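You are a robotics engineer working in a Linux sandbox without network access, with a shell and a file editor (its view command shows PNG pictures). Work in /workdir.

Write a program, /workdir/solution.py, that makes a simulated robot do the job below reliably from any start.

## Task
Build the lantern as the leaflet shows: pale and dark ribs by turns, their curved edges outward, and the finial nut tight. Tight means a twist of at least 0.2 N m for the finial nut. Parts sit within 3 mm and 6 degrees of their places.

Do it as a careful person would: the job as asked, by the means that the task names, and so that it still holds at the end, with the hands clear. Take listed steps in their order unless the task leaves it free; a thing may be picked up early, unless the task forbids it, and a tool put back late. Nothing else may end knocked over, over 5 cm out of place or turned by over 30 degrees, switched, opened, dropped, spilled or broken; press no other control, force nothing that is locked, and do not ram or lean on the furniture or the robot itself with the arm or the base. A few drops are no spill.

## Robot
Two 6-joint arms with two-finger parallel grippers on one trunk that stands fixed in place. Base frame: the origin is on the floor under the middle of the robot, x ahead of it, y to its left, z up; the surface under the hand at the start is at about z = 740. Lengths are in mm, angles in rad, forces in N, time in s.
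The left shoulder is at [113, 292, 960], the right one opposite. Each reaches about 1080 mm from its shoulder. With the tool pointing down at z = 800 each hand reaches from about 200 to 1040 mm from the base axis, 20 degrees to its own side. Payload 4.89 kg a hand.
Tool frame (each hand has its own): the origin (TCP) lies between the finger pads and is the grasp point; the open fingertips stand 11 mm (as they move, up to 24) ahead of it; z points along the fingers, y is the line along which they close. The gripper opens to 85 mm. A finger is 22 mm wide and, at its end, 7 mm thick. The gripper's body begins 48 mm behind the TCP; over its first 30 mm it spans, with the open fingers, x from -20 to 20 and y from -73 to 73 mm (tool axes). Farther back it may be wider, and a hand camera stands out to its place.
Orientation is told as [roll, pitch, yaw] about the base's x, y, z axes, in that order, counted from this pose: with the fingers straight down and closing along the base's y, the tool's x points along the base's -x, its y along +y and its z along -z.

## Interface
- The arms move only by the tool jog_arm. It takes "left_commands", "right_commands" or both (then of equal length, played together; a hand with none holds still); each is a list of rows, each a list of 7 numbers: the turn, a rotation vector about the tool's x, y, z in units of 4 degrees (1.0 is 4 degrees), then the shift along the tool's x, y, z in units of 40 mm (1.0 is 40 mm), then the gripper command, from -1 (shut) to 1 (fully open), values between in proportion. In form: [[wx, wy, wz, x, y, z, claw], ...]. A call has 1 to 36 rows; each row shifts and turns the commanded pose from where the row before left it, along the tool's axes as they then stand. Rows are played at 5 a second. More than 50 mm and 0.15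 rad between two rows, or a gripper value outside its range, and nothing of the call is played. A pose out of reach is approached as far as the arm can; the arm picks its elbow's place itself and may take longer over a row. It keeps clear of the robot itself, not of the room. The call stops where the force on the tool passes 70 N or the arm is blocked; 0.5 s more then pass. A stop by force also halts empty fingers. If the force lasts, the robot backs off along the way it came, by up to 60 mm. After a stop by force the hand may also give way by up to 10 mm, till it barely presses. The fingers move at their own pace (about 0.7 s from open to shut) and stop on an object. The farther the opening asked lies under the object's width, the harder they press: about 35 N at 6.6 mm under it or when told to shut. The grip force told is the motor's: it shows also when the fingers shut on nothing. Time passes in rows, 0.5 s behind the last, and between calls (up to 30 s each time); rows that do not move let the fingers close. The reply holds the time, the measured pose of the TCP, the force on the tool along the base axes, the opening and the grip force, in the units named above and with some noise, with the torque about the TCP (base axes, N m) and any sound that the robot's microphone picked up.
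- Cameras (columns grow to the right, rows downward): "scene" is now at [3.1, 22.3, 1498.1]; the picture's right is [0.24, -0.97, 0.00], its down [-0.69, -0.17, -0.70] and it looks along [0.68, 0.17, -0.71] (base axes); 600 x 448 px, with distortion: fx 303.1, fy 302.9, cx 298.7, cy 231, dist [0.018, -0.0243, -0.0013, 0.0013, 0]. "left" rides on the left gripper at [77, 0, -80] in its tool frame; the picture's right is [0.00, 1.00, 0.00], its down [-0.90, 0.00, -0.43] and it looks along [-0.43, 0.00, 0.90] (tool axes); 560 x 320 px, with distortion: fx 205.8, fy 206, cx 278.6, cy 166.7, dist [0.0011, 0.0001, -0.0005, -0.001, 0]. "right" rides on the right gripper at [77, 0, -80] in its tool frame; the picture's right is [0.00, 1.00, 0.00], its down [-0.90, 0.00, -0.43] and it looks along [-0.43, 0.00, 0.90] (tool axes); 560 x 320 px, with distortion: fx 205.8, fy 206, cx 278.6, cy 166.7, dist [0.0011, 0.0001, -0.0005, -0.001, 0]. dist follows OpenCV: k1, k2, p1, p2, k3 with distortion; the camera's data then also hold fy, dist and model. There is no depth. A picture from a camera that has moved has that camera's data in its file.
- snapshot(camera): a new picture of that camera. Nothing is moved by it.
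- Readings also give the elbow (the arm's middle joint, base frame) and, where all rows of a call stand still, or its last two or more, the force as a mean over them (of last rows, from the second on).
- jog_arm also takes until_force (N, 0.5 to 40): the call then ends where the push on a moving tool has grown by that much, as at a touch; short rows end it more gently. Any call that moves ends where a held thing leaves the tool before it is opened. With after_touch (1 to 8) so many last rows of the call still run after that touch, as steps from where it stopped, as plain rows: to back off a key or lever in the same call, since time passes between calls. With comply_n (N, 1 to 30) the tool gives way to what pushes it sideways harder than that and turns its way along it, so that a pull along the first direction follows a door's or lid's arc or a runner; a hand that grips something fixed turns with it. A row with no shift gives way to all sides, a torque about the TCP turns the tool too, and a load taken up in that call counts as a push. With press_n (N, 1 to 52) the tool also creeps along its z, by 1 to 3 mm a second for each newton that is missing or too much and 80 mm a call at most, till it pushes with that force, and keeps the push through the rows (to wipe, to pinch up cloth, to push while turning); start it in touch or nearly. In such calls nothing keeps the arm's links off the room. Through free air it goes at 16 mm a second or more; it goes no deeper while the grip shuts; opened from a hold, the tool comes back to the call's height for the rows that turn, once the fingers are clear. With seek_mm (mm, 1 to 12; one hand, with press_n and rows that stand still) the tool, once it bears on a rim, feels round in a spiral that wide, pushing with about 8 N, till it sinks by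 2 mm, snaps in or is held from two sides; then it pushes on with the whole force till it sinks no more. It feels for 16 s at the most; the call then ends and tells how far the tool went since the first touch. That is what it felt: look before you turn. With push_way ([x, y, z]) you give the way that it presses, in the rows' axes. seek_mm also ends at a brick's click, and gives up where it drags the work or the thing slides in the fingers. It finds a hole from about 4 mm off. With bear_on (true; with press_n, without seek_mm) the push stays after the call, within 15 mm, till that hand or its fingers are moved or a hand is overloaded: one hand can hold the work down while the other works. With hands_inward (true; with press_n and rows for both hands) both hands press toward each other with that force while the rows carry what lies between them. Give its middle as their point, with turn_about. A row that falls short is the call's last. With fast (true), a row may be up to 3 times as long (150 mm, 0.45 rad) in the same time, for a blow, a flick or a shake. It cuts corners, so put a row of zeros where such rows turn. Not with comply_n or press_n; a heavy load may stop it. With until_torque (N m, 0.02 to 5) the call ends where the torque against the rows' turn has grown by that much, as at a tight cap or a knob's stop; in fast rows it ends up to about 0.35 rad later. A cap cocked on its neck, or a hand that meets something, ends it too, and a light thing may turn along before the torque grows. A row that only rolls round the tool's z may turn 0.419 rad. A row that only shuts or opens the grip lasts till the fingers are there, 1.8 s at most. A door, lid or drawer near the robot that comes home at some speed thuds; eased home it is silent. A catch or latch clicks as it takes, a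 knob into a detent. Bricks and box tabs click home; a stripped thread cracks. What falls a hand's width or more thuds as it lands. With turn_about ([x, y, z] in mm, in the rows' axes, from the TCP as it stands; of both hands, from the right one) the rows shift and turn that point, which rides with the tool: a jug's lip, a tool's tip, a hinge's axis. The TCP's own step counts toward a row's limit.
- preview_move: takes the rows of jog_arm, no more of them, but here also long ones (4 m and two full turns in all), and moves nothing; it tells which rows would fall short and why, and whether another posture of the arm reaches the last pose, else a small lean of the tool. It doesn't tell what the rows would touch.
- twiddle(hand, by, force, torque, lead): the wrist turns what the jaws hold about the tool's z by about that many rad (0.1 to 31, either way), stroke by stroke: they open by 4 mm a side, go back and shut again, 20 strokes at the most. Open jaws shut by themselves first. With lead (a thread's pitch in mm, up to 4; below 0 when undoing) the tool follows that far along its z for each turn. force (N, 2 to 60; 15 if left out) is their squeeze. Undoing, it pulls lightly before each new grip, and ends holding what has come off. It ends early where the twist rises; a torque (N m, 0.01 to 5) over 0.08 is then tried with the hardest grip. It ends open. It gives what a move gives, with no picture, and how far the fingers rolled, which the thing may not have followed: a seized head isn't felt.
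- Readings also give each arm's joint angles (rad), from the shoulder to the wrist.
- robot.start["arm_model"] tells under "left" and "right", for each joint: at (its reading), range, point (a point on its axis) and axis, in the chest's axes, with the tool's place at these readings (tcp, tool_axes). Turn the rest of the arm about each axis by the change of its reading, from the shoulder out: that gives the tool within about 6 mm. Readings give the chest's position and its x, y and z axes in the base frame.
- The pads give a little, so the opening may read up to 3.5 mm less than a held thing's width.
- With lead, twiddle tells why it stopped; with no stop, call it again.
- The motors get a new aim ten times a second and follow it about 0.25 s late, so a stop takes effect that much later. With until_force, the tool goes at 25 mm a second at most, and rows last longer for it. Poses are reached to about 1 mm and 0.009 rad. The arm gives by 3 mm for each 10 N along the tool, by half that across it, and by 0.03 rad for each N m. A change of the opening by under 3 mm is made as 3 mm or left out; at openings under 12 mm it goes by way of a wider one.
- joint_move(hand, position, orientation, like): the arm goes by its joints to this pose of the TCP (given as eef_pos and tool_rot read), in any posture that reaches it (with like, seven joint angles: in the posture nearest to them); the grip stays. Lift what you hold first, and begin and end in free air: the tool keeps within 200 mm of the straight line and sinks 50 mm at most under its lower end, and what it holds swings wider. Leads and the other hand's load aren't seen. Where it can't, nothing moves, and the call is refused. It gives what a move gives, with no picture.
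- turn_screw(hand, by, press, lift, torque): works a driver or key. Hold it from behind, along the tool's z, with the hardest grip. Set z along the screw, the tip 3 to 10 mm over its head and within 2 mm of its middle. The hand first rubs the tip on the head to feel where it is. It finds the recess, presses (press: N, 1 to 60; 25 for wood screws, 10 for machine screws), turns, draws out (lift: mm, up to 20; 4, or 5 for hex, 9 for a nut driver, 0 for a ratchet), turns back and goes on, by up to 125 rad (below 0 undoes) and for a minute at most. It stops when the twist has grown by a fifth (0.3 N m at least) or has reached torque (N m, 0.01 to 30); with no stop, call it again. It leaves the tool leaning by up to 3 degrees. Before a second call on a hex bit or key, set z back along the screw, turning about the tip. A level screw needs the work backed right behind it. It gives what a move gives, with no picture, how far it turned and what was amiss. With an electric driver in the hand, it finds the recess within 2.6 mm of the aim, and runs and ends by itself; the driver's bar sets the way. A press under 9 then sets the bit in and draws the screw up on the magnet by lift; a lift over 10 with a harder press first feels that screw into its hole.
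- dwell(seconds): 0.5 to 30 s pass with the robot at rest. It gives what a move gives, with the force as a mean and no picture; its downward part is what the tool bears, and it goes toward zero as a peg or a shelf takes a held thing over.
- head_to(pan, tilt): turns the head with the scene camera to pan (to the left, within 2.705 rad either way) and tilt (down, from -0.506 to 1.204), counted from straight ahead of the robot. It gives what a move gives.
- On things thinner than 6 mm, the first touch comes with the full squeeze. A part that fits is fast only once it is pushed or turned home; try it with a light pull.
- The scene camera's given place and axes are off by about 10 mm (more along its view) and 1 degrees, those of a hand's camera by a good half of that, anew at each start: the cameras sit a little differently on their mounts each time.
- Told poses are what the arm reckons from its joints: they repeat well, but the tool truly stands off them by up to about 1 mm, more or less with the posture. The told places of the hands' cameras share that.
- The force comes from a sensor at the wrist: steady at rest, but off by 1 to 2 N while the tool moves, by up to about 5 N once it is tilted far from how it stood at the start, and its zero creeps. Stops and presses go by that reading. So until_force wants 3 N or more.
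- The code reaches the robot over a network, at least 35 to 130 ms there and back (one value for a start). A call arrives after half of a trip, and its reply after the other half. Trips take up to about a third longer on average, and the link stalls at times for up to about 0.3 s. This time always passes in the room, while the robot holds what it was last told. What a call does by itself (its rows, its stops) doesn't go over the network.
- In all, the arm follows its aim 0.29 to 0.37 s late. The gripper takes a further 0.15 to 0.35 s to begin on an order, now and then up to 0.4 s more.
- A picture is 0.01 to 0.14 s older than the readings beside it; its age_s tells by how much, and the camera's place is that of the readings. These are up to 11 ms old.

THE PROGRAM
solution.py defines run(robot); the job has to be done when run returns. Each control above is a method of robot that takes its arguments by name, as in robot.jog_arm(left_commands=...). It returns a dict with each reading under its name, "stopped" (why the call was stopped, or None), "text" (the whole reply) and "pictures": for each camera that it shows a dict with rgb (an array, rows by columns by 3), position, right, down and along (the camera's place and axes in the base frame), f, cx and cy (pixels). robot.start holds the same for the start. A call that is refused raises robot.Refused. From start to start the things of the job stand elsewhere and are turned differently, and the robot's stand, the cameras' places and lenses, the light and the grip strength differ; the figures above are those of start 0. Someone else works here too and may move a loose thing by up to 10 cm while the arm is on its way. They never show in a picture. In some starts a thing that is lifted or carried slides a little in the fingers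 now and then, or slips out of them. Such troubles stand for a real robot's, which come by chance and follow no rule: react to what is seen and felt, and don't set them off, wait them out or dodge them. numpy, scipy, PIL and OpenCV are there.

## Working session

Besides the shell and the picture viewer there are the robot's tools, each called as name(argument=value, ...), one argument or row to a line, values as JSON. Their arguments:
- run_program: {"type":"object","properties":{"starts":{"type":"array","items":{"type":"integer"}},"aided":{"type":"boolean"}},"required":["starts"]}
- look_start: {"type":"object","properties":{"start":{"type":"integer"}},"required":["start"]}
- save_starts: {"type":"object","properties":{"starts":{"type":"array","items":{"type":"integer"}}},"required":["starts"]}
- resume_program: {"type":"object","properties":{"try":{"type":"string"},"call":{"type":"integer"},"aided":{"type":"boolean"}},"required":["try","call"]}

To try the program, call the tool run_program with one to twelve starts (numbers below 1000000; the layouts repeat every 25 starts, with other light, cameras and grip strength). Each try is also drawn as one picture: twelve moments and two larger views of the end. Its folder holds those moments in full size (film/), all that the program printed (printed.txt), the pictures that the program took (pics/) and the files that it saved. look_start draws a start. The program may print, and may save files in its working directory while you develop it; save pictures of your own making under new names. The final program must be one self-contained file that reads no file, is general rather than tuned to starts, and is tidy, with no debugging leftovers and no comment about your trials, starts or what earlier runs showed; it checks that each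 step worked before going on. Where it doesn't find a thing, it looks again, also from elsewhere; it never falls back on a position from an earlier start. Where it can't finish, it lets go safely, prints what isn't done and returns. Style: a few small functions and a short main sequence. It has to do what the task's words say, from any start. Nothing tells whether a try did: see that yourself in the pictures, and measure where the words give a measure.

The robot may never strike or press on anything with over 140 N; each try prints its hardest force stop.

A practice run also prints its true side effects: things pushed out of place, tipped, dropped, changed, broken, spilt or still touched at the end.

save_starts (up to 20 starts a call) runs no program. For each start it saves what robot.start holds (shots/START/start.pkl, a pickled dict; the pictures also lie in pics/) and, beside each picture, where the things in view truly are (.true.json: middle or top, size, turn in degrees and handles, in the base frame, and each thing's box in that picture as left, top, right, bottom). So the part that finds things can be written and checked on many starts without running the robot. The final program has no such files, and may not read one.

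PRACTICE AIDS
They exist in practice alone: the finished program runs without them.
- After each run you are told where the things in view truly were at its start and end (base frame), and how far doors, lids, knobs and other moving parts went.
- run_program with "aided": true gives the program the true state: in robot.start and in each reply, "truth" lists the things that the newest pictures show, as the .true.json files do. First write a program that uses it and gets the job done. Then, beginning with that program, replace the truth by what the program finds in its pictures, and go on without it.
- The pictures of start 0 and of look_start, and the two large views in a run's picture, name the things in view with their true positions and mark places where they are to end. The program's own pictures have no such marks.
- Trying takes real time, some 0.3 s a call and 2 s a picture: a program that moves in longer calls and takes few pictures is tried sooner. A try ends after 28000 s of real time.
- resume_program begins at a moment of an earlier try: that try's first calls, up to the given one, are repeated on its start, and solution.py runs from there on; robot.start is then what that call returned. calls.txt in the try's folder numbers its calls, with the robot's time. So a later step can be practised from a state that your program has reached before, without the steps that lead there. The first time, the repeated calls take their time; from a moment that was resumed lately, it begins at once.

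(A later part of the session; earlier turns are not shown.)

View /workdir/runs/026_start384/film.png

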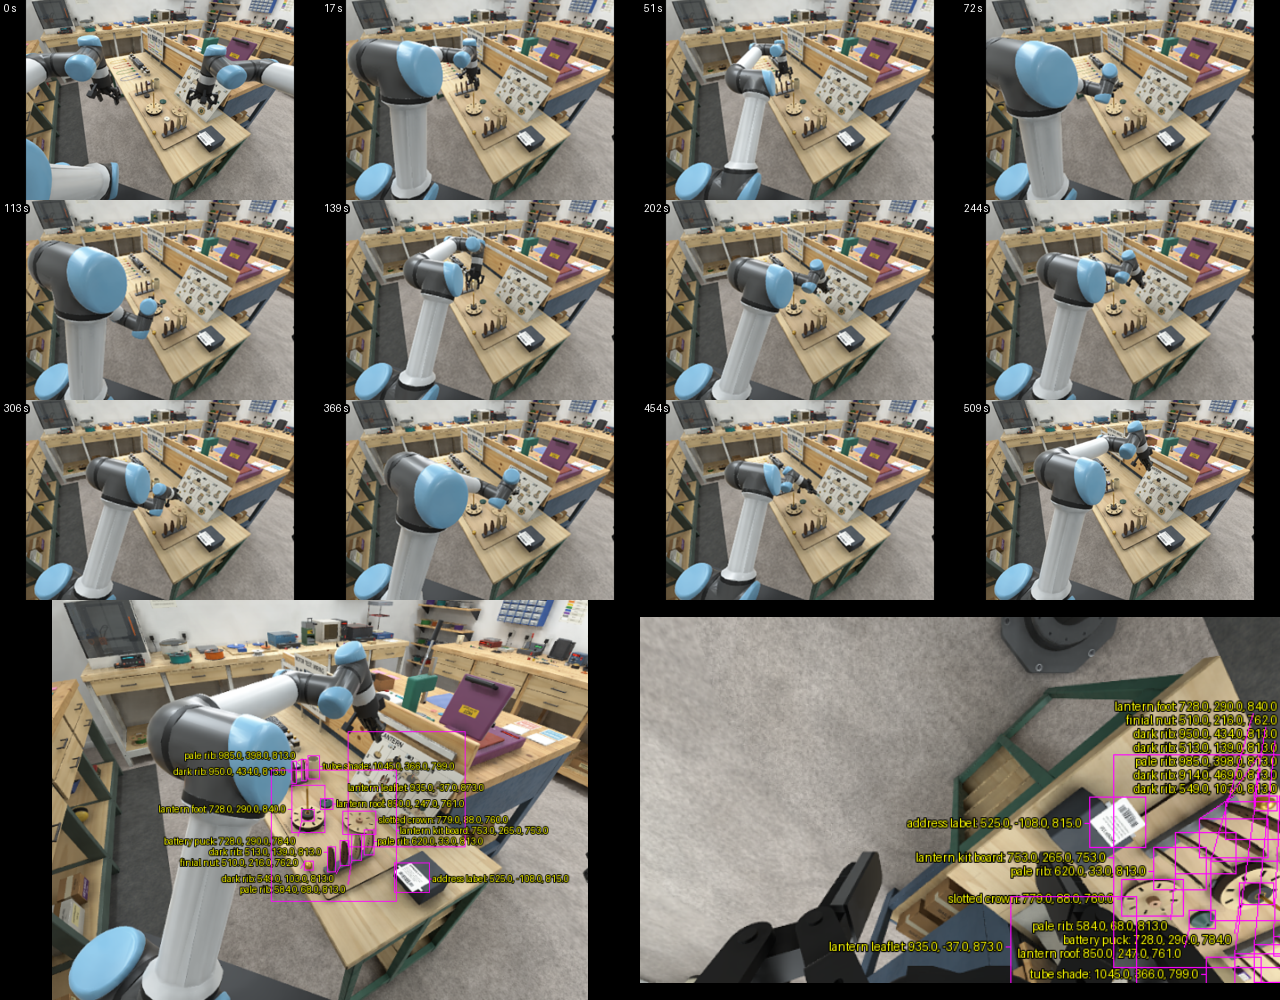

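```bash
cd /workdir && wc -l src/*.py && cat dev/build.sh && ls
```

```text
  258 src/a_geom.py
  395 src/b_see.py
  462 src/c_bench.py
  123 src/d_hand.py
  193 src/e_find.py
  232 src/f_job.py
 1663 total
#!/bin/sh
# dev/build.sh [extra dev files...]  -> solution.py ; no arguments = clean final build
cd /workdir; cat src/[a-z]_*.py "$@" > solution.py; python3 -c "import ast;ast.parse(open('solution.py').read())" && wc -l solution.py
__pycache__
dev
pics
runs
shots
solution.py
src
src_v20
src_v21
src_v22
start0
v
```

```bash
cd /workdir && cat src/f_job.py
```

```text
# ---------------------------------------------------------------- handling the parts

PARKED = hand_pose([400, 400, TABLE_HEIGHT + 360], 0)
NEARLY_DOWN = {"puck": 7, "ring": 7, "shade": 9, "crown": 4, "roof": 6, "nut": 3}  # From here on nothing holds it up.


def take(left, right, bench, part, grip, opening):
    """Makes sure that the part is still where it was seen, grips it and lifts it clear."""
    left.opening = min(left.opening, opening)
    travel(left, bench, back(part.pose @ grip.pose, APPROACH))
    left.open(opening)
    if shift_of(bench, part, [left.look()]) > 4:
        raise Trouble("it isn't where it was seen")
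    rise, on_rod = rise_for(bench, part.kind, part.pose), bench.depth(part.kind, part.pose) > 0
    T = up(part.pose @ grip.pose, -1.5 if part.tried else 0)
    part.tried.append(pads_at(T, grip.width))
    if not left.feel(T, 8, 8) and norm((left.tool - T)[:3, 3]) > 2.5:
        raise Trouble("the fingers met something on their way to it")
    if grip.squared:
        left.open(0)
        left.feel(up(left.aim, LIFT), 20, 8)
        grip, part.pose = grip.squared, left.tool @ inv(grip.squared.pose)
    left.shut_on(part, grip)
    if right.part:
        park(right, bench)
    if part.kind == "nut" and on_rod:
        unscrew(left)
    if not left.feel(up(left.aim, rise), 20, 15):
        left.let_go()
        raise Trouble("it is caught")
    part.tried.clear()


def lower(hand, bench, target):
    """Lowers the held part to the target, feeling round and turning it a little where it catches."""
    part = hand.part
    depth, height = bench.depth(part.kind, target), lambda: part.middle[2] - apply(target, middle_of(part.kind))[2]
    down, is_rib = NEARLY_DOWN.get(part.kind, 2), "rib" in part.kind
    for turn in (0,) if is_rib else (0, 1.5, -1.5, 3, -3):
        T = pose(target[:3, 3] + Z * (min(height(), depth) + 3), Z * turn * DEG) @ pose(-target[:3, 3]) @ target @ hand.grip.pose
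        if hand.feel(T, 6):
            hand.settle(T, inv(hand.grip.pose)[:3, 3])
        for _ in range(3):
            hand.feel(up(hand.aim, -height() - 4), 6)
            if height() > down and not is_rib:
                look_in_hand(hand)
            if height() < down or not depth:
                return
            before = height()
            hand.seek()
            if height() < (RIB_TAB - 4 if is_rib else down):
                return
            if height() > before - 2:
                break
    raise Trouble("it doesn't go down to its place")


def gauge(hand, bench, slot):
    """Stands the held rib on the foot beside its slot, to feel how far it has slid in the fingers."""
    beside = up(slot @ pose(Y * RIB_THICKNESS), RIB_TAB)
    travel(hand, bench, up(beside, HOVER) @ hand.grip.pose)
    if hand.feel(up(beside, -SLIDE) @ hand.grip.pose, 5):
        raise Trouble("it doesn't meet the foot")
    hand.grip = hand.grip._replace(pose=up(hand.grip.pose, (hand.part.pose - beside)[2, 3]))
    hand.play([up(hand.aim, 3)])


def put(hand, bench, target):
    part = hand.part
    depth = bench.depth(part.kind, target)
    if "rib" in part.kind:
        gauge(hand, bench, target)
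    else:
        travel(hand, bench, up(target, depth + HOVER) @ hand.grip.pose)
        look_in_hand(hand)
    if part.kind == "nut" and depth:
        lower(hand, bench, up(target, THREAD_DEPTH))
        tighten(hand, target)
    else:
        lower(hand, bench, target)
    hand.let_go()


def tighten(hand, seat):
    """Screws the nut down to the twist aimed at, or as far as the pads can if that is tight enough."""
    nut, hand.part, hand.opening = hand.part, None, release_gap(hand.grip)
    for force in (15, 15, 15, 40, 40, 40):
        hand.call("twiddle", hand=hand.side, by=31, force=force, torque=AIMED_TWIST, lead=THREAD_PITCH)
        slipped_at = re.search(r"about (\d+\.\d+) N m", hand.stop)
        if "rose to the torque" in hand.stop or slipped_at and float(slipped_at[1]) >= LEAST_TWIST:
            nut.pose, nut.tight = seat, True
            return
    raise Trouble("it doesn't draw tight")


def unscrew(hand):
    nut, hand.part, nut.tight = hand.part, None, False
    for _ in range(4):
        hand.call("twiddle", hand=hand.side, by=-31, force=30, lead=-THREAD_PITCH)
        if hand.stop:
            break
    nut.pose = hand.tool @ inv(hand.grip.pose)
    hand.shut_on(nut, hand.grip)


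def hand_over(left, right, bench, hold, R):
    """Passes the part to the right hand, which rolls it upright."""
    part, right.opening = left.part, release_gap(hold)
    bench.right_hand = hand_solids(back(R, 2 * APPROACH), right.opening)
    right.go(back(R, 2 * APPROACH))
    travel(left, bench, R @ inv(hold.pose) @ left.grip.pose)
    R = part.pose @ hold.pose
    right.go(back(R, APPROACH))
    if not right.feel(R, 8, 8):
        raise Trouble("the right hand met something on its way to it")
    right.shut_on(part, hold)
    left.let_go()
    left.go(lifted(left.aim, R[2, 3] + 150))
    right.go(max(vise_poses(bench), key=lambda V: (V @ inv(hold.pose))[2, 2]))
    bench.right_hand = hand_solids(right.tool, right.gap)


def park(right, bench):
    right.let_go()
    right.go(back(right.aim, APPROACH), right.mirrored(PARKED))
    bench.right_hand = []


def set_down(hand, bench):
    """Lowers what the hand holds onto a free spot of the board, a round part upright if the grip allows."""
    part, spots, height = hand.part, bench.free_spots(hand.part)[:10], bench.board[2, 3] + 280
    T = hand_pose(min(apply(hand.mirror, spots), key=lambda spot: norm(spot - SHOULDER)), 0)
    if hand.side == "left" and "rib" not in part.kind:
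        target = best_place(bench, part, hand.grip, [pose(spot, Z * k * np.pi / 4) for spot in spots for k in range(8)])
        T = T if target is None else target @ hand.grip.pose
    hand.feel(up(hand.aim, max(0, height - hand.aim[2, 3])), 20, 15)
    hand.go(hand.mirrored(lifted(T, height)))
    hand.feel(up(hand.aim, -280), 5)
    hand.let_go()


def push(hand, bench, part, start, end):
    """Shoves the part along with the tips of the shut fingers."""
    hand.open(0)
    travel(hand, bench, back(start, APPROACH))
    part.sure = False
    part.tried.append(pads_at(start, 0))
    if hand.feel(start, 6, 8):
        hand.feel(end, 8, 8)
        part.pose = pose((hand.tool - start)[:3, 3] / 2) @ part.pose
    hand.feel(up(hand.aim, LIFT), 15, 15)


def advance(left, right, bench, part):
    """Takes the part to its seat, or else a step nearer to a grip that suits its seat. Failed grips come last."""
    if right.part and norm(part.middle - right.tool[:3, 3]) > RIB_HEIGHT:
        park(right, bench)
    grips = [grip._replace(cost=grip.cost + 20 * repeats(part.pose @ grip.pose, grip.width, part.tried))
             for grip in grips_of(part.kind)]
    if plan := plan_seating(bench, part, part.pose, grips) or plan_regrip(bench, part, grips):
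        take(left, right, bench, part, *plan[:2])
        put(left, bench, plan[2])
    elif right.part:
        travel(left, bench, PARKED)
        set_down(right, bench)
        park(right, bench)
    elif plan := part.kind != "nut" and plan_handover(bench, part, grips):
        take(left, right, bench, part, *plan[:2])
        hand_over(left, right, bench, *plan[2:])
    elif plan := plan_push(bench, part):
        push(left, bench, part, *plan)
    else:
        raise Trouble("there is no way to grip it")


def recover(left, right, bench, part):
    """After a mishap, empties the left hand. A rib that it still holds goes to the right one, to be gripped anew."""
    part.sure, part.upset, passing = False, True, bool(bench.right_hand)
    if passing and not right.part:
        park(right, bench)
    if right.part or not left.part:
        left.let_go()
    elif meeting := "rib" in part.kind and not passing and plan_meeting(bench, part.kind, left.grip):
        hand_over(left, right, bench, *meeting)
    else:
        set_down(left, bench)
    while bench.support(part, part.pose) > 3:
        part.pose = up(part.pose, -3)


def mount(left, right, bench, part):
    """Works on the part until pictures show it in its seat."""
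    mishap = None
    for _ in range(16):
        try:
            if mishap:
                mishap = recover(left, right, bench, part)
            if not part.sure:
                find(left, bench, part)
            if bench.seated(part):
                part.mounted = True
                return
            advance(left, right, bench, part)
        except Trouble as trouble:
            mishap = trouble
            print(f"The {part.kind}: {trouble}.")
    raise Trouble(f"the {part.kind} doesn't get to its place")


def run(robot):
    left, right = Hand(robot, "left"), Hand(robot, "right")
    to_do, bench = list(STEPS), None
    try:
        right.go(right.mirrored(PARKED))
        bench = find_kit(left)
        for kind in STEPS:
            loose = [part for part in bench.parts if part.kind == kind and not part.mounted]
            part = max(loose, key=lambda part: norm(part.middle - SHOULDER))
            mount(left, right, bench, part)
            to_do.pop(0)
        print("The lantern is built and its nut is tight.")
    except (Trouble, ValueError) as trouble:
        print(f"Stopped: {trouble}. Not mounted: {', '.join(to_do)}.")
    try:
        for hand in (left, right):
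            if hand.part:
                set_down(hand, bench)
        left.go(lifted(left.aim, TABLE_HEIGHT + 360))
    except Trouble as trouble:
        print(f"While clearing the hands: {trouble}.")
```

```bash
cd /workdir && cat src/c_bench.py
```

```text
# ---------------------------------------------------------------- what is where

class Part:
    """A part, where it was last seen or put, whether that place is sure, and where the fingertips have tried for it."""

    def __init__(self, kind, T, sure=False):
        self.kind, self.pose, self.sure = kind, T, sure
        self.tight, self.mounted, self.upset, self.tried = kind != "nut", False, False, []

    @property
    def middle(self):
        return apply(self.pose, middle_of(self.kind))


class Bench:
    """The kit's board (x along it, y away from the robot, z = 0 on its top) and all that is on and around it."""

    GRID = np.moveaxis(np.mgrid[-500:521:10, -100:471:10, -BOARD_HEIGHT:271:10], 0, -1)

    def __init__(self, board):
        self.foot, self.parts, self.right_hand = up(board, FOOT_HEIGHT), [], []
        self.to_grid, self.to_clutter = inv(board), np.full(self.GRID.shape[:3], 999.0)
        self.place(board)

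    def place(self, board):
        self.board = board
        self.flats = [box(board, (-900, -900, -200), (900, 900, -BOARD_HEIGHT)),
                      box(board, (-342, -107, -BOARD_HEIGHT), (342, 177, 0))]
        self.rim = [box(board, (u, n, -BOARD_HEIGHT), (u + 85, n, 1)) for u in range(-340, 340, 85) for n in (-105, 175)]
        self.fittings = [box(board, (u - 13, -65, 0), (u + 13, 125, 16)) for u in RACKS]
        self.fittings += [box(board @ pose(turn=Z * a * DEG), (66, -10, 0), (74, 10, 16)) for a in (45, 135, 225, 315)]

    def move_foot(self, foot):
        """Takes along what is mounted on the foot. A foot that has moved far has moved with the board."""
        change, self.foot = foot @ inv(self.foot), foot
        with_board = norm((foot - self.board)[:2, 3]) > 5
        for part in self.parts:
            if part.mounted or with_board and self.over_board(part.middle[None]).all():
                part.pose = change @ part.pose
        if with_board:
            self.place(pose((foot - self.board)[:3, 3] * [1, 1, 0]) @ self.board)

    def over_board(self, points):
        return distances(np.c_[points[:, :2], np.tile([self.board[2, 3] - 1, 0], (len(points), 1))], self.flats[1]) < 0

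    def surfaces(self):
        return self.flats + [drum(self.foot, 66, -FOOT_HEIGHT, 0)]

    def things(self, but=None):
        parts = [solid for part in self.parts if part is not but for solid in solids_of(part.kind, part.pose)]
        return [drum(self.foot, ROD_RADIUS, 0, ROD_TOP)] + self.fittings + parts + self.right_hand

    def room(self, balls, things):
        """How far these balls are from these things and from the clutter."""
        cells = (apply(self.to_grid, balls[:, :3]) - self.GRID[0, 0, 0]) / 10
        clutter = ndimage.map_coordinates(self.to_clutter, cells.T, order=0, cval=999) - balls[:, 3]
        return min(clearance(balls, things), clutter.min())

    def carve(self, views):
        """Maps the clutter on the table: columns in which no view sees through to bare wood."""
        wood = seen = False
        for view in views:
            view.ignore(self.things())
            patches = ndimage.label(ndimage.binary_erosion(view.coloured("wood")))[0]
            bare = (patches > 0) * (np.bincount(patches.ravel())[patches] > 3000) * view.free
            pixels = view.project(apply(self.board, self.GRID))
            wood, seen = wood | (lookup(bare, pixels) > 0), seen | view.shows(pixels[:, :, :1])
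        ground = np.c_[apply(self.board, self.GRID[:, :, 0].reshape(-1, 3)), np.full(seen.size, 20)]
        known = np.min([distances(ground, solid) for solid in self.flats[1:] + self.things()], 0) < 0
        filled = np.logical_and.accumulate(~wood & seen & ~known.reshape(seen.shape), 2)
        if filled.any():
            self.to_clutter = ndimage.distance_transform_edt(~filled, 10) - 10

    def screens(self, part):
        """The things that could hide the part. The crown's thin disc is left out, as the part may lie on it."""
        return [solid for solid in self.things(part) if solid[1][2] > DISC_HEIGHT / 2]

    def hide_others(self, part, views):
        """Has the views ignore what stands between them and the part, and the board's dark edge beside a fallen rib."""
        beside = self.rim * ("rib" in part.kind and bool(part.middle[2] < self.board[2, 3] + 2))
        for view in views:
            way = unit((view.eye[:3, 3] - part.middle) * [1, 1, 0.3])
            view.ignore(beside + [solid for solid in self.screens(part) if (inv(solid[0])[:3, 3] - part.middle) @ way > 0])

    def spots(self, spread=1):
        """Points on the table, the board and the lantern."""
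        points = apply(self.board, block(np.arange(-400 * spread, 401 * spread, 20), np.arange(-140, 341, 20), [-4])[:, :3])
        crowned = any(part.mounted for part in self.parts if part.kind == "crown")
        on_lantern = norm((points - self.foot[:3, 3])[:, :2]) < 66
        points[on_lantern, 2] = self.foot[2, 3] + crowned * (SEAT["crown"] + DISC_HEIGHT)
        return points

    def inland(self, point):
        """How far the point lies inside the line beyond which a falling part might leave the table."""
        return apply(inv(self.board), point)[..., 1] + 70

    def is_flat(self, point, radius):
        """Whether the table or the board, and nothing else, lies under a circle round this point."""
        on_board = self.over_board(point + radius * around(12))
        return on_board.all() == on_board.any() and point[2] < self.board[2, 3] + 5

    def free_spots(self, part):
        """Places on the board where the part could be set down: roomy, near and off the table's edge first."""
        radius = 66 if "rib" in part.kind else SIZE[part.kind][0]
        points = apply(self.board, block(np.arange(-200, 201, 25), np.arange(-90 + radius, 161 - radius, 25), [0])[:, :3])
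        balls = np.c_[points + Z * 15, np.full(len(points), radius)]
        room = np.min([distances(balls, solid) for solid in self.surfaces()[2:] + self.things(part)], 0)
        order = np.argsort(norm(points - SHOULDER) / 10 - np.minimum(room, 50) - np.minimum(self.inland(points), INLAND) / 5)
        return points[order[room[order] > 10]]

    def seats(self, part):
        """The poses that the part may take in the lantern."""
        turns = [self.foot @ pose(turn=Z * k * np.pi / 4) for k in range(8)]
        if "rib" in part.kind:
            return self.vacant(part, [T @ pose([SLOT_CIRCLE, 0, -RIB_TAB]) for T in turns[part.kind == "pale rib"::2]])
        seats = [up(T, SEAT[part.kind]) for T in turns]
        return seats + [flipped(part.kind, T) for T in seats if part.kind == "shade"]

    def open_slots(self, rib):
        in_foot = [self.foot @ pose(turn=Z * k * np.pi / 4) @ pose([SLOT_CIRCLE, 0, -RIB_TAB]) for k in range(8)]
        return self.vacant(rib, in_foot + rack_places(self.board))

    def vacant(self, rib, slots):
        others = [other.middle for other in self.parts if other is not rib and "rib" in other.kind]
        return [T for T in slots if norm(others - apply(T, middle_of("rib"))).min() > 15]

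    def support(self, part, T):
        """The gap between the part at this pose and what it could rest on; below zero if it would be inside."""
        if "rib" in part.kind and any(norm((T - slot)[:3, 3]) < 8 for slot in self.open_slots(part)):
            return 0
        return clearance(moved(T, part_balls(part.kind)), self.things(part)[1:] + self.surfaces())

    def seated(self, part):
        return part.tight and any(same_place(part.kind, part.pose, T, 4) for T in self.seats(part))

    def depth(self, kind, T):
        """How far a part at this pose is down in its slot or on the rod."""
        off_axis, height = norm((T - self.foot)[:2, 3]), apply(T, middle_of(kind))[2] - middle_of(kind)[2] - self.foot[2, 3]
        if "rib" in kind:
            return RIB_TAB * (off_axis < 66)
        return ROD_TOP - height if off_axis < SIZE[kind][0] else 0


def rack_places(board):
    return [board @ pose([u, n, 1], Z * np.pi * (u < 0)) for u in RACKS for n in RACK_SLOTS]


def same_place(kind, A, B, within):
    """Whether two poses of a part differ by less than so many mm, and twice as many degrees."""
    D = inv(A) @ B
    turn = norm(turn_of(D)) if "rib" in kind else tilt_of(D[:3, 2])
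    return norm(apply(D, middle_of(kind)) - middle_of(kind)) < within and turn < 2 * within * DEG


# ---------------------------------------------------------------- planning grips

# A grip's pose is the tool's in the part's frame. One that is taken askew becomes squared as the part is lifted.
Grip = namedtuple("Grip", "pose width cost squared", defaults=[None])
APPROACH, LIFT, HOVER, SLIDE, RELEASE, PUSH, INLAND = 60, 45, 26, 20, 14, 55, 90
LEANS, MOST_LEAN = np.arange(-50, 51, 5) * DEG, 56 * DEG
FINGERTIP_HEIGHTS = {"puck": (2, 6), "ring": (2, 5), "shade": (70,), "crown": (8, 11), "roof": (1.5, 3), "nut": (2, 6)}


def grips_at(floor, width, cost, leans=LEANS, corner=9):
    """Grips that close along the y of the frame floor, with the pads' lowest corner in its xy plane."""
    for lean in leans:
        x = corner * np.clip(lean / 0.45, -1, 1)
        tips = hand_pose(Z * (11 - abs(x)) * abs(np.sin(lean)), 0, lean)
        yield Grip(floor @ tips @ pose([-x, 0, -fingertip(width)]), width, cost)


def on_tab(grip, shoulder):
    """The grip, shifted toward the rib's end until the pads are clear of the shoulder at this height."""
    edge, outward = block([-11], [-3, 0, 3], [shoulder]), Z * np.sign(shoulder - RIB_HEIGHT / 2)
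    while clearance(edge, finger_solids(grip.pose, grip.width)) < 1.5:
        grip = grip._replace(pose=pose(outward) @ grip.pose)
    return grip


def rib_grips():
    """Grips on the faces, from an end or a long edge, and grips across the long edges or a tab."""
    floors = [(frame([x, 0, z], Z * way, X), RIB_THICKNESS, cost)
              for x, z, way, cost in ((0, 97, 1, 0), (9, 98, 1, 2), (11, 103, 1, 5), (0, 27, -1, 4))]
    for side in (1, -1):
        floors += [(frame([3.5 + side * inset, 0, z], X * side, Z), RIB_THICKNESS, cost)
                   for z in (25, 62, 85, 105) for inset, cost in ((-2, 8), (7, 14))]
        for z in (20, 30, 50, 65, 82, 97, 110):
            belly = 21 - 10 * ((z - 65) / 50) ** 2
            floors.append((frame([(belly - 14) / 2, -1.5 * side, z], Y * side, Z), belly + 14, 8 + abs(z - 70) / 5))
        floors += [(frame([0, -1.5 * side, z], Y * side, Z), TAB_WIDTH, 22) for z in (RIB_TAB, RIB_SHOULDER)]
    for floor, width, cost in floors:
        for turn in (0, np.pi):
            for grip in grips_at(floor @ pose(turn=Z * turn), width, cost, corner=9 * (width > RIB_THICKNESS)):
                yield on_tab(grip, floor[2, 3]) if width == TAB_WIDTH else grip


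def round_grips(kind):
    width = 2 * (BOSS_RADIUS if kind == "crown" else SIZE[kind][0])
    heights = FINGERTIP_HEIGHTS[kind]
    for turn in np.arange(24) * 15 * DEG:
        spin = pose(turn=Z * turn)
        for cost, height in enumerate(heights):
            yield from grips_at(up(spin, height), width, 5 * cost, corner=4 if kind == "nut" else 9)
        if kind != "crown":
            yield from grips_at(flipped(kind, spin) @ pose(Z * heights[0]), width, 0, LEANS[::1 if kind == "shade" else 2])
            for along in (Z, -Z):
                yield from grips_at(spin @ frame(middle_of(kind) - 8 * X, X, along), width, 5, [0])


def on_rim(way, side, slant, overlap):
    """A grip on the faces of the crown's disc, from its flat side at this slant, with one finger close past the rim."""
    z, lower = Z * np.sin(slant) - way * np.cos(slant), way * np.sin(slant) + Z * np.cos(slant)
    edge = way * SIZE["crown"][0] + Z * DISC_HEIGHT - lower * (10.5 if slant else DISC_HEIGHT / 2)
    return Grip(frame(edge + z * (overlap - fingertip(DISC_HEIGHT)), z, np.cross(way, Z * side)), DISC_HEIGHT, slant / DEG)


@lru_cache(None)
def grips_of(kind):
    on_rims = [on_rim(way, side, slant * DEG, overlap)._replace(squared=on_rim(way, side, 0, overlap))
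               for way in around(24) for side in (1, -1) for slant, overlap in ((12, 16), (24, 13), (35, 9))]
    return list(rib_grips() if "rib" in kind else round_grips(kind)) + on_rims * (kind == "crown")


@lru_cache(None)
def holds_of(kind):
    """Grips for the right hand, which is level while it holds the part upright."""
    if "rib" in kind:
        return [Grip(frame([3.5 - side * 11, 0, z], X * side, -Z), RIB_THICKNESS, z / 5) for side in (1, -1) for z in (22, 55)]
    radius, height = SIZE[kind]
    if kind == "shade":
        return [Grip(frame(Z * (49 - end * 35) - way * 8, way, -Z * end), 2 * radius, 0) for way in around(8) for end in (1, -1)]
    if kind == "crown":
        return [on_rim(way, side, 0, 18) for way in around(24) for side in (1, -1)]
    return [Grip(frame(middle_of(kind) - way * 17, way, np.cross(way, Z * side)), height, 0)
            for way in around(24) for side in (1, -1)]


def pads_at(T, width):
    return apply(T, [[0, side * width / 2, fingertip(width)] for side in (-1, 1)])


def repeats(T, width, tried):
    """How often the fingertips have already been where this pose and width would put them."""
    return sum(min(norm(pads - pads_at(T, width)[::order]).max() for order in (1, -1)) < 7 for pads in tried)


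def release_gap(grip):
    return min(grip.width + RELEASE, WIDE_OPEN)


def strain(T):
    """What speaks against a tool pose: leaning, and a last joint near its limit."""
    return tilt_of(-T[:3, 2]) / (4 * DEG) + twist_of(T) ** 2


def in_reach(T, rise):
    return tilt_of(-T[:3, 2]) < MOST_LEAN and all(map(reachable, (T, back(T, APPROACH), up(T, rise))))


def room_for(bench, things, T, width, opening, rise):
    """The room that the hand has at T, coming open along its fingers and leaving shut upward, or the other way round."""
    balls = np.vstack([hand_balls([back(T, d) for d in (0, 15, 35, APPROACH)], opening),
                       hand_balls([up(T, h) for h in np.linspace(0, rise, 2 + int(rise / 35))], width)])
    return bench.room(balls, things) if clearance(balls, bench.surfaces()) > -0.3 else -1


def rise_for(bench, kind, T):
    return max(LIFT, bench.depth(kind, T) + HOVER)


def picks(bench, part, at, grips):
    """Those of the grips that can take the part from this pose, with the opening to come with, the best first."""
    found, things, rise = [], bench.things(part), rise_for(bench, part.kind, at)
    for cost, _, grip in sorted((grip.cost + strain(at @ grip.pose), i, grip) for i, grip in enumerate(grips)):
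        while found and found[0][0] <= cost:
            yield found.pop(0)[1:]
        T = at @ grip.pose
        for spare, extra in ((20, 0), (9, 10)) if in_reach(T, rise) else ():
            opening = min(grip.width + spare, WIDE_OPEN)
            room = room_for(bench, things, T, grip.width, opening, rise)
            if room > 1.5 and clearance(hand_balls([T], opening), solids_of(part.kind, at)) > -0.5:
                found.append((cost + extra + max(0, 14 - room), grip, opening))
                found.sort(key=lambda entry: entry[0])
                break
    yield from (entry[1:] for entry in found)


def best_place(bench, part, grip, targets):
    """Of these places for the part, one where the hand can put it with this grip, or None."""
    things = bench.things(part)
    effort = lambda target: strain(target @ grip.pose) + norm(target[:2, 3] - part.pose[:2, 3]) / 20
    for target in sorted(targets, key=effort):
        T, rise = target @ grip.pose, bench.depth(part.kind, target) + HOVER
        if in_reach(T, rise) and room_for(bench, things, T, grip.width, release_gap(grip), rise) > 2.5:
            return target
    return None


def plan_carry(bench, part, at, grips, targets):
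    """The best grip and opening that get the part from this pose to one of the targets, and that target."""
    rod, ways_up = bench.things()[:1], {tuple(T[2, :3].round(2)): T for T in targets}.values()
    suits = lambda T: tilt_of(-T[:3, 2]) < MOST_LEAN and clearance(moved(T, BODY_BALLS), rod) > 5.5
    for grip, opening in picks(bench, part, at, [grip for grip in grips if any(suits(T @ grip.pose) for T in ways_up)]):
        target = best_place(bench, part, grip, targets)
        if target is not None:
            return grip, opening, target
    return None


def plan_seating(bench, part, at, grips):
    if part.kind == "nut":  # It has to be turned about its axis, and only a flat surface vouches for that.
        square = tilt_of(at[:3, 2]) < DEG and bench.is_flat(at[:3, 3], 16)
        grips = [grip for grip in grips if square and tilt_of(-grip.pose[:3, 2]) < DEG]
    return plan_carry(bench, part, at, grips, bench.seats(part))


def plan_regrip(bench, part, grips):
    """A plan that stands the part on the board, at a spot from which it can be seated. The nut may go on its side first."""
    for spot in bench.free_spots(part)[:8] if "rib" not in part.kind else ():
        if plan_seating(bench, part, pose(spot), grips_of(part.kind)):
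            upright = [pose(spot - bench.foot[:3, 3] - Z * SEAT[part.kind]) @ T for T in bench.seats(part)]
            plan = plan_carry(bench, part, part.pose, grips, upright)
            if plan or part.kind != "nut":
                return plan
            lying = [T for T in pose(spot) @ lies("nut", [90]) if plan_carry(bench, part, T, grips_of("nut"), upright)]
            return plan_carry(bench, part, part.pose, grips, [T @ pose(turn=Z * k * np.pi / 4) for T in lying for k in range(8)])
    return None


def vise_poses(bench):
    """The right hand level over the board, at each roll that its wrist allows."""
    point = apply(bench.board, [140, 30, 260])
    level = frame(point, (point - SHOULDER * [1, -1, 1]) * [1, 1, 0], -Z)
    return [level @ pose(turn=Z * roll * DEG) for roll in range(-135, 136, 15)]


def plan_meeting(bench, kind, grip):
    """The grip and pose in which the right hand can take over a part that the left one holds like this."""
    meetings = [(hold, R, R @ inv(hold.pose) @ grip.pose) for R in vise_poses(bench) for hold in holds_of(kind)]
    for hold, R, T in sorted(meetings, key=lambda meeting: meeting[0].cost + strain(meeting[2]))[:60]:
        other = hand_solids(R, release_gap(hold)) + hand_solids(back(R, 40), release_gap(hold))
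        if in_reach(T, 0) and clearance(hand_balls([T, back(T, 30)], release_gap(grip)), other) > 2:
            return hold, R
    return None


def plan_handover(bench, part, grips):
    for grip, opening in picks(bench, part, part.pose, grips):
        if meeting := plan_meeting(bench, part.kind, grip.squared or grip):
            return grip, opening, *meeting
    return None


def pushing_poses(part, point, way):
    """Poses in which the shut fingers stand just behind this point of the part, the handiest first."""
    solids, fingers = solids_of(part.kind, part.pose), finger_balls(0)
    leans = [(0, 0)] + [(yaw, lean) for yaw in range(0, 360, 30) for lean in (20, 35, 50)]
    poses = [hand_pose(point, yaw * DEG, lean * DEG) @ pose(-Z * fingertip(0), Z * spin * DEG)
             for yaw, lean in leans for spin in (0, 90, 180, 270)]
    for T in sorted(poses, key=strain):
        T = up(T, point[2] - 0.5 - moved(T, fingers)[:, 2].min())
        for behind in (pose(-way * distance) @ T for distance in range(10, 90, 3)):
            if clearance(moved(behind, fingers), solids) > 3:
                yield behind
                break


def plan_push(bench, part):
    """The start and end of a push that gets a part which can't be gripped more into the open."""
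    things, balls = bench.things(part), moved(part.pose, part_balls(part.kind))
    points = apply(part.pose, [Z * 5, RIB_HOLE, Z * (RIB_HEIGHT - 5)] if "rib" in part.kind else [middle_of(part.kind)])
    room = lambda balls: bench.room(balls, things + bench.flats[1:] * int(part.middle[2] < bench.board[2, 3]))
    pushes = []
    for point in points:
        near = balls[norm(balls[:, :3] - point) < (45 if "rib" in part.kind else np.inf)]
        for way in around(16):
            rooms = [room(moved(pose(way * length), near)) for length in (0, 10, 25, PUSH)]
            inland = bench.inland(part.middle + (PUSH - norm(point - part.middle) / 2) * way)
            if inland > -62 and min(rooms) > min(0, rooms[0]) - 3:
                pushes.append((rooms[-1] + room(moved(pose(PUSH * way + Z * 70), near)) / 2 + min(0, inland) / 3, point, way))
    for _, point, way in sorted(pushes, key=lambda push: -push[0]):
        for T in pushing_poses(part, point, way):
            stages = [pose(way * length) @ T for length in (0, PUSH / 2, PUSH)]
            if not repeats(T, 0, part.tried) and all(in_reach(S, LIFT) and room_for(bench, things, S, 0, 0, LIFT) > 1.5 for S in stages):
                return T, stages[-1]
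    return None


# ---------------------------------------------------------------- planning paths and views

def lifted(T, height):
    """The pose raised to this height, and drawn in as far as the arm needs."""
    T = up(T, max(0, height - T[2, 3]))
    while spare_reach(T) < 10:
        T = pose(5 * unit((SHOULDER - T[:3, 3]) * [1, 1, 0])) @ T
    return T


def detours(bench, A, B, part):
    """Ways from A to B: straight, round the lantern, ever higher, or first aside. A part keeps off the table's edge."""
    yield [B]
    low = max(A[2, 3], B[2, 3])
    if part and (short := INLAND - bench.inland(part.middle)) > 30:
        for inward in (pose(bench.board[:3, :3] @ [u, short, z]) @ A for z in (10, 60, 140) for u in (0, 60, -60)):
            yield [inward, lifted(inward, low + 25), lifted(B, low + 25), B]
    for height in low + np.array([0, 25, 50, 85, 125, 175, 230]):
        a, b = lifted(A, height), lifted(B, height)
        yield [a, b, B]
        steps = between(a, b, 40, 0.12)
        middle = steps[len(steps) // 2]
        corners = [np.r_[bench.foot[:2, 3] + radius * way[:2], height] for radius in (125, 170) for way in around(12)]
        length = lambda corner: norm(corner - a[:3, 3]) + norm(corner - b[:3, 3]) - 3 * min(0, bench.inland(corner))
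        for corner in sorted(corners, key=length)[:8] if height < low + 30 else ():
            yield [a, pose(corner - middle[:3, 3]) @ middle, b, B]
    for aside in (pose(way * distance) @ A for distance in (60, 130) for way in around(8)):
        yield from ([aside, lifted(aside, height), lifted(B, height), B] for height in (low, low + 85))


def clear_path(bench, A, B, gap, part=None, load=()):
    """The first of the detours that keeps the hand and its load well clear of everything."""
    things = bench.things(part) + bench.surfaces()
    room = lambda T: bench.room(hand_balls([T], gap, load), things)
    near_a, near_b = room(A) - 2, room(B) - 2
    for margin in (14, 6, 2):
        need = lambda T: min(margin, near_a + 0.1 * norm((T - A)[:3, 3]), near_b + 0.1 * norm((T - B)[:3, 3]))
        for path in detours(bench, A, B, part):
            poses = [T for ends in zip([A] + path, path) for T in between(*ends, 12, 0.08)]
            if all(reachable(T, 2) and room(T) > need(T) for first in range(5) for T in poses[first::5]):
                return path
    raise Trouble("there is no clear way for the hand")


def viewpoint(target, yaw, slant, distance):
    """The tool pose from which the camera has the target in the part of its picture that the fingers leave free."""
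    camera = target - distance * hand_pose(target, yaw, slant)[:3, 2]
    return hand_pose(camera, yaw, slant - 12 * DEG) @ pose(-CAMERA)


def hidden_share(points, eye, things):
    rays = points[:, None] + unit(eye - points)[:, None] * np.c_[12:200:6]
    balls = np.c_[rays.reshape(-1, 3), np.full(rays.size // 3, 3)]
    return (np.reshape([distances(balls, solid) for solid in things], (-1, *rays.shape[:2])) < 0).any((0, 2)).mean()


def close_viewpoint(bench, part, now, taken):
    """A free pose with a clear sight of the part, from another side than the camera's places so far, or None."""
    options, things, points = [], bench.things(part)[1:], apply(part.pose, inner_points(part.kind))
    for yaw in np.arange(24) * 15 * DEG:
        for slant, distance in ((25, 250), (40, 260), (50, 300), (62, 260), (12, 300), (30, 330)):
            T = viewpoint(part.middle, yaw, slant * DEG, distance)
            way = unit(apply(T, CAMERA) - part.middle)
            if reachable(T):
                alike = max([way @ unit(eye - part.middle) - 0.75 for eye in taken] + [0])
                hidden = hidden_share(points, apply(T, CAMERA), things)
                facing = abs(way @ part.pose[:3, 1]) * ("rib" in part.kind)
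                options.append((abs(twist_of(T) - twist_of(now)) + 25 * alike + distance / 50 + 12 * hidden - 6 * facing, T))
    for _, T in sorted(options, key=lambda option: option[0]):
        if bench.room(hand_balls([T], WIDE_OPEN, [finger_balls(0)]), bench.things() + bench.surfaces()) > 25:
            return T
    return None
```

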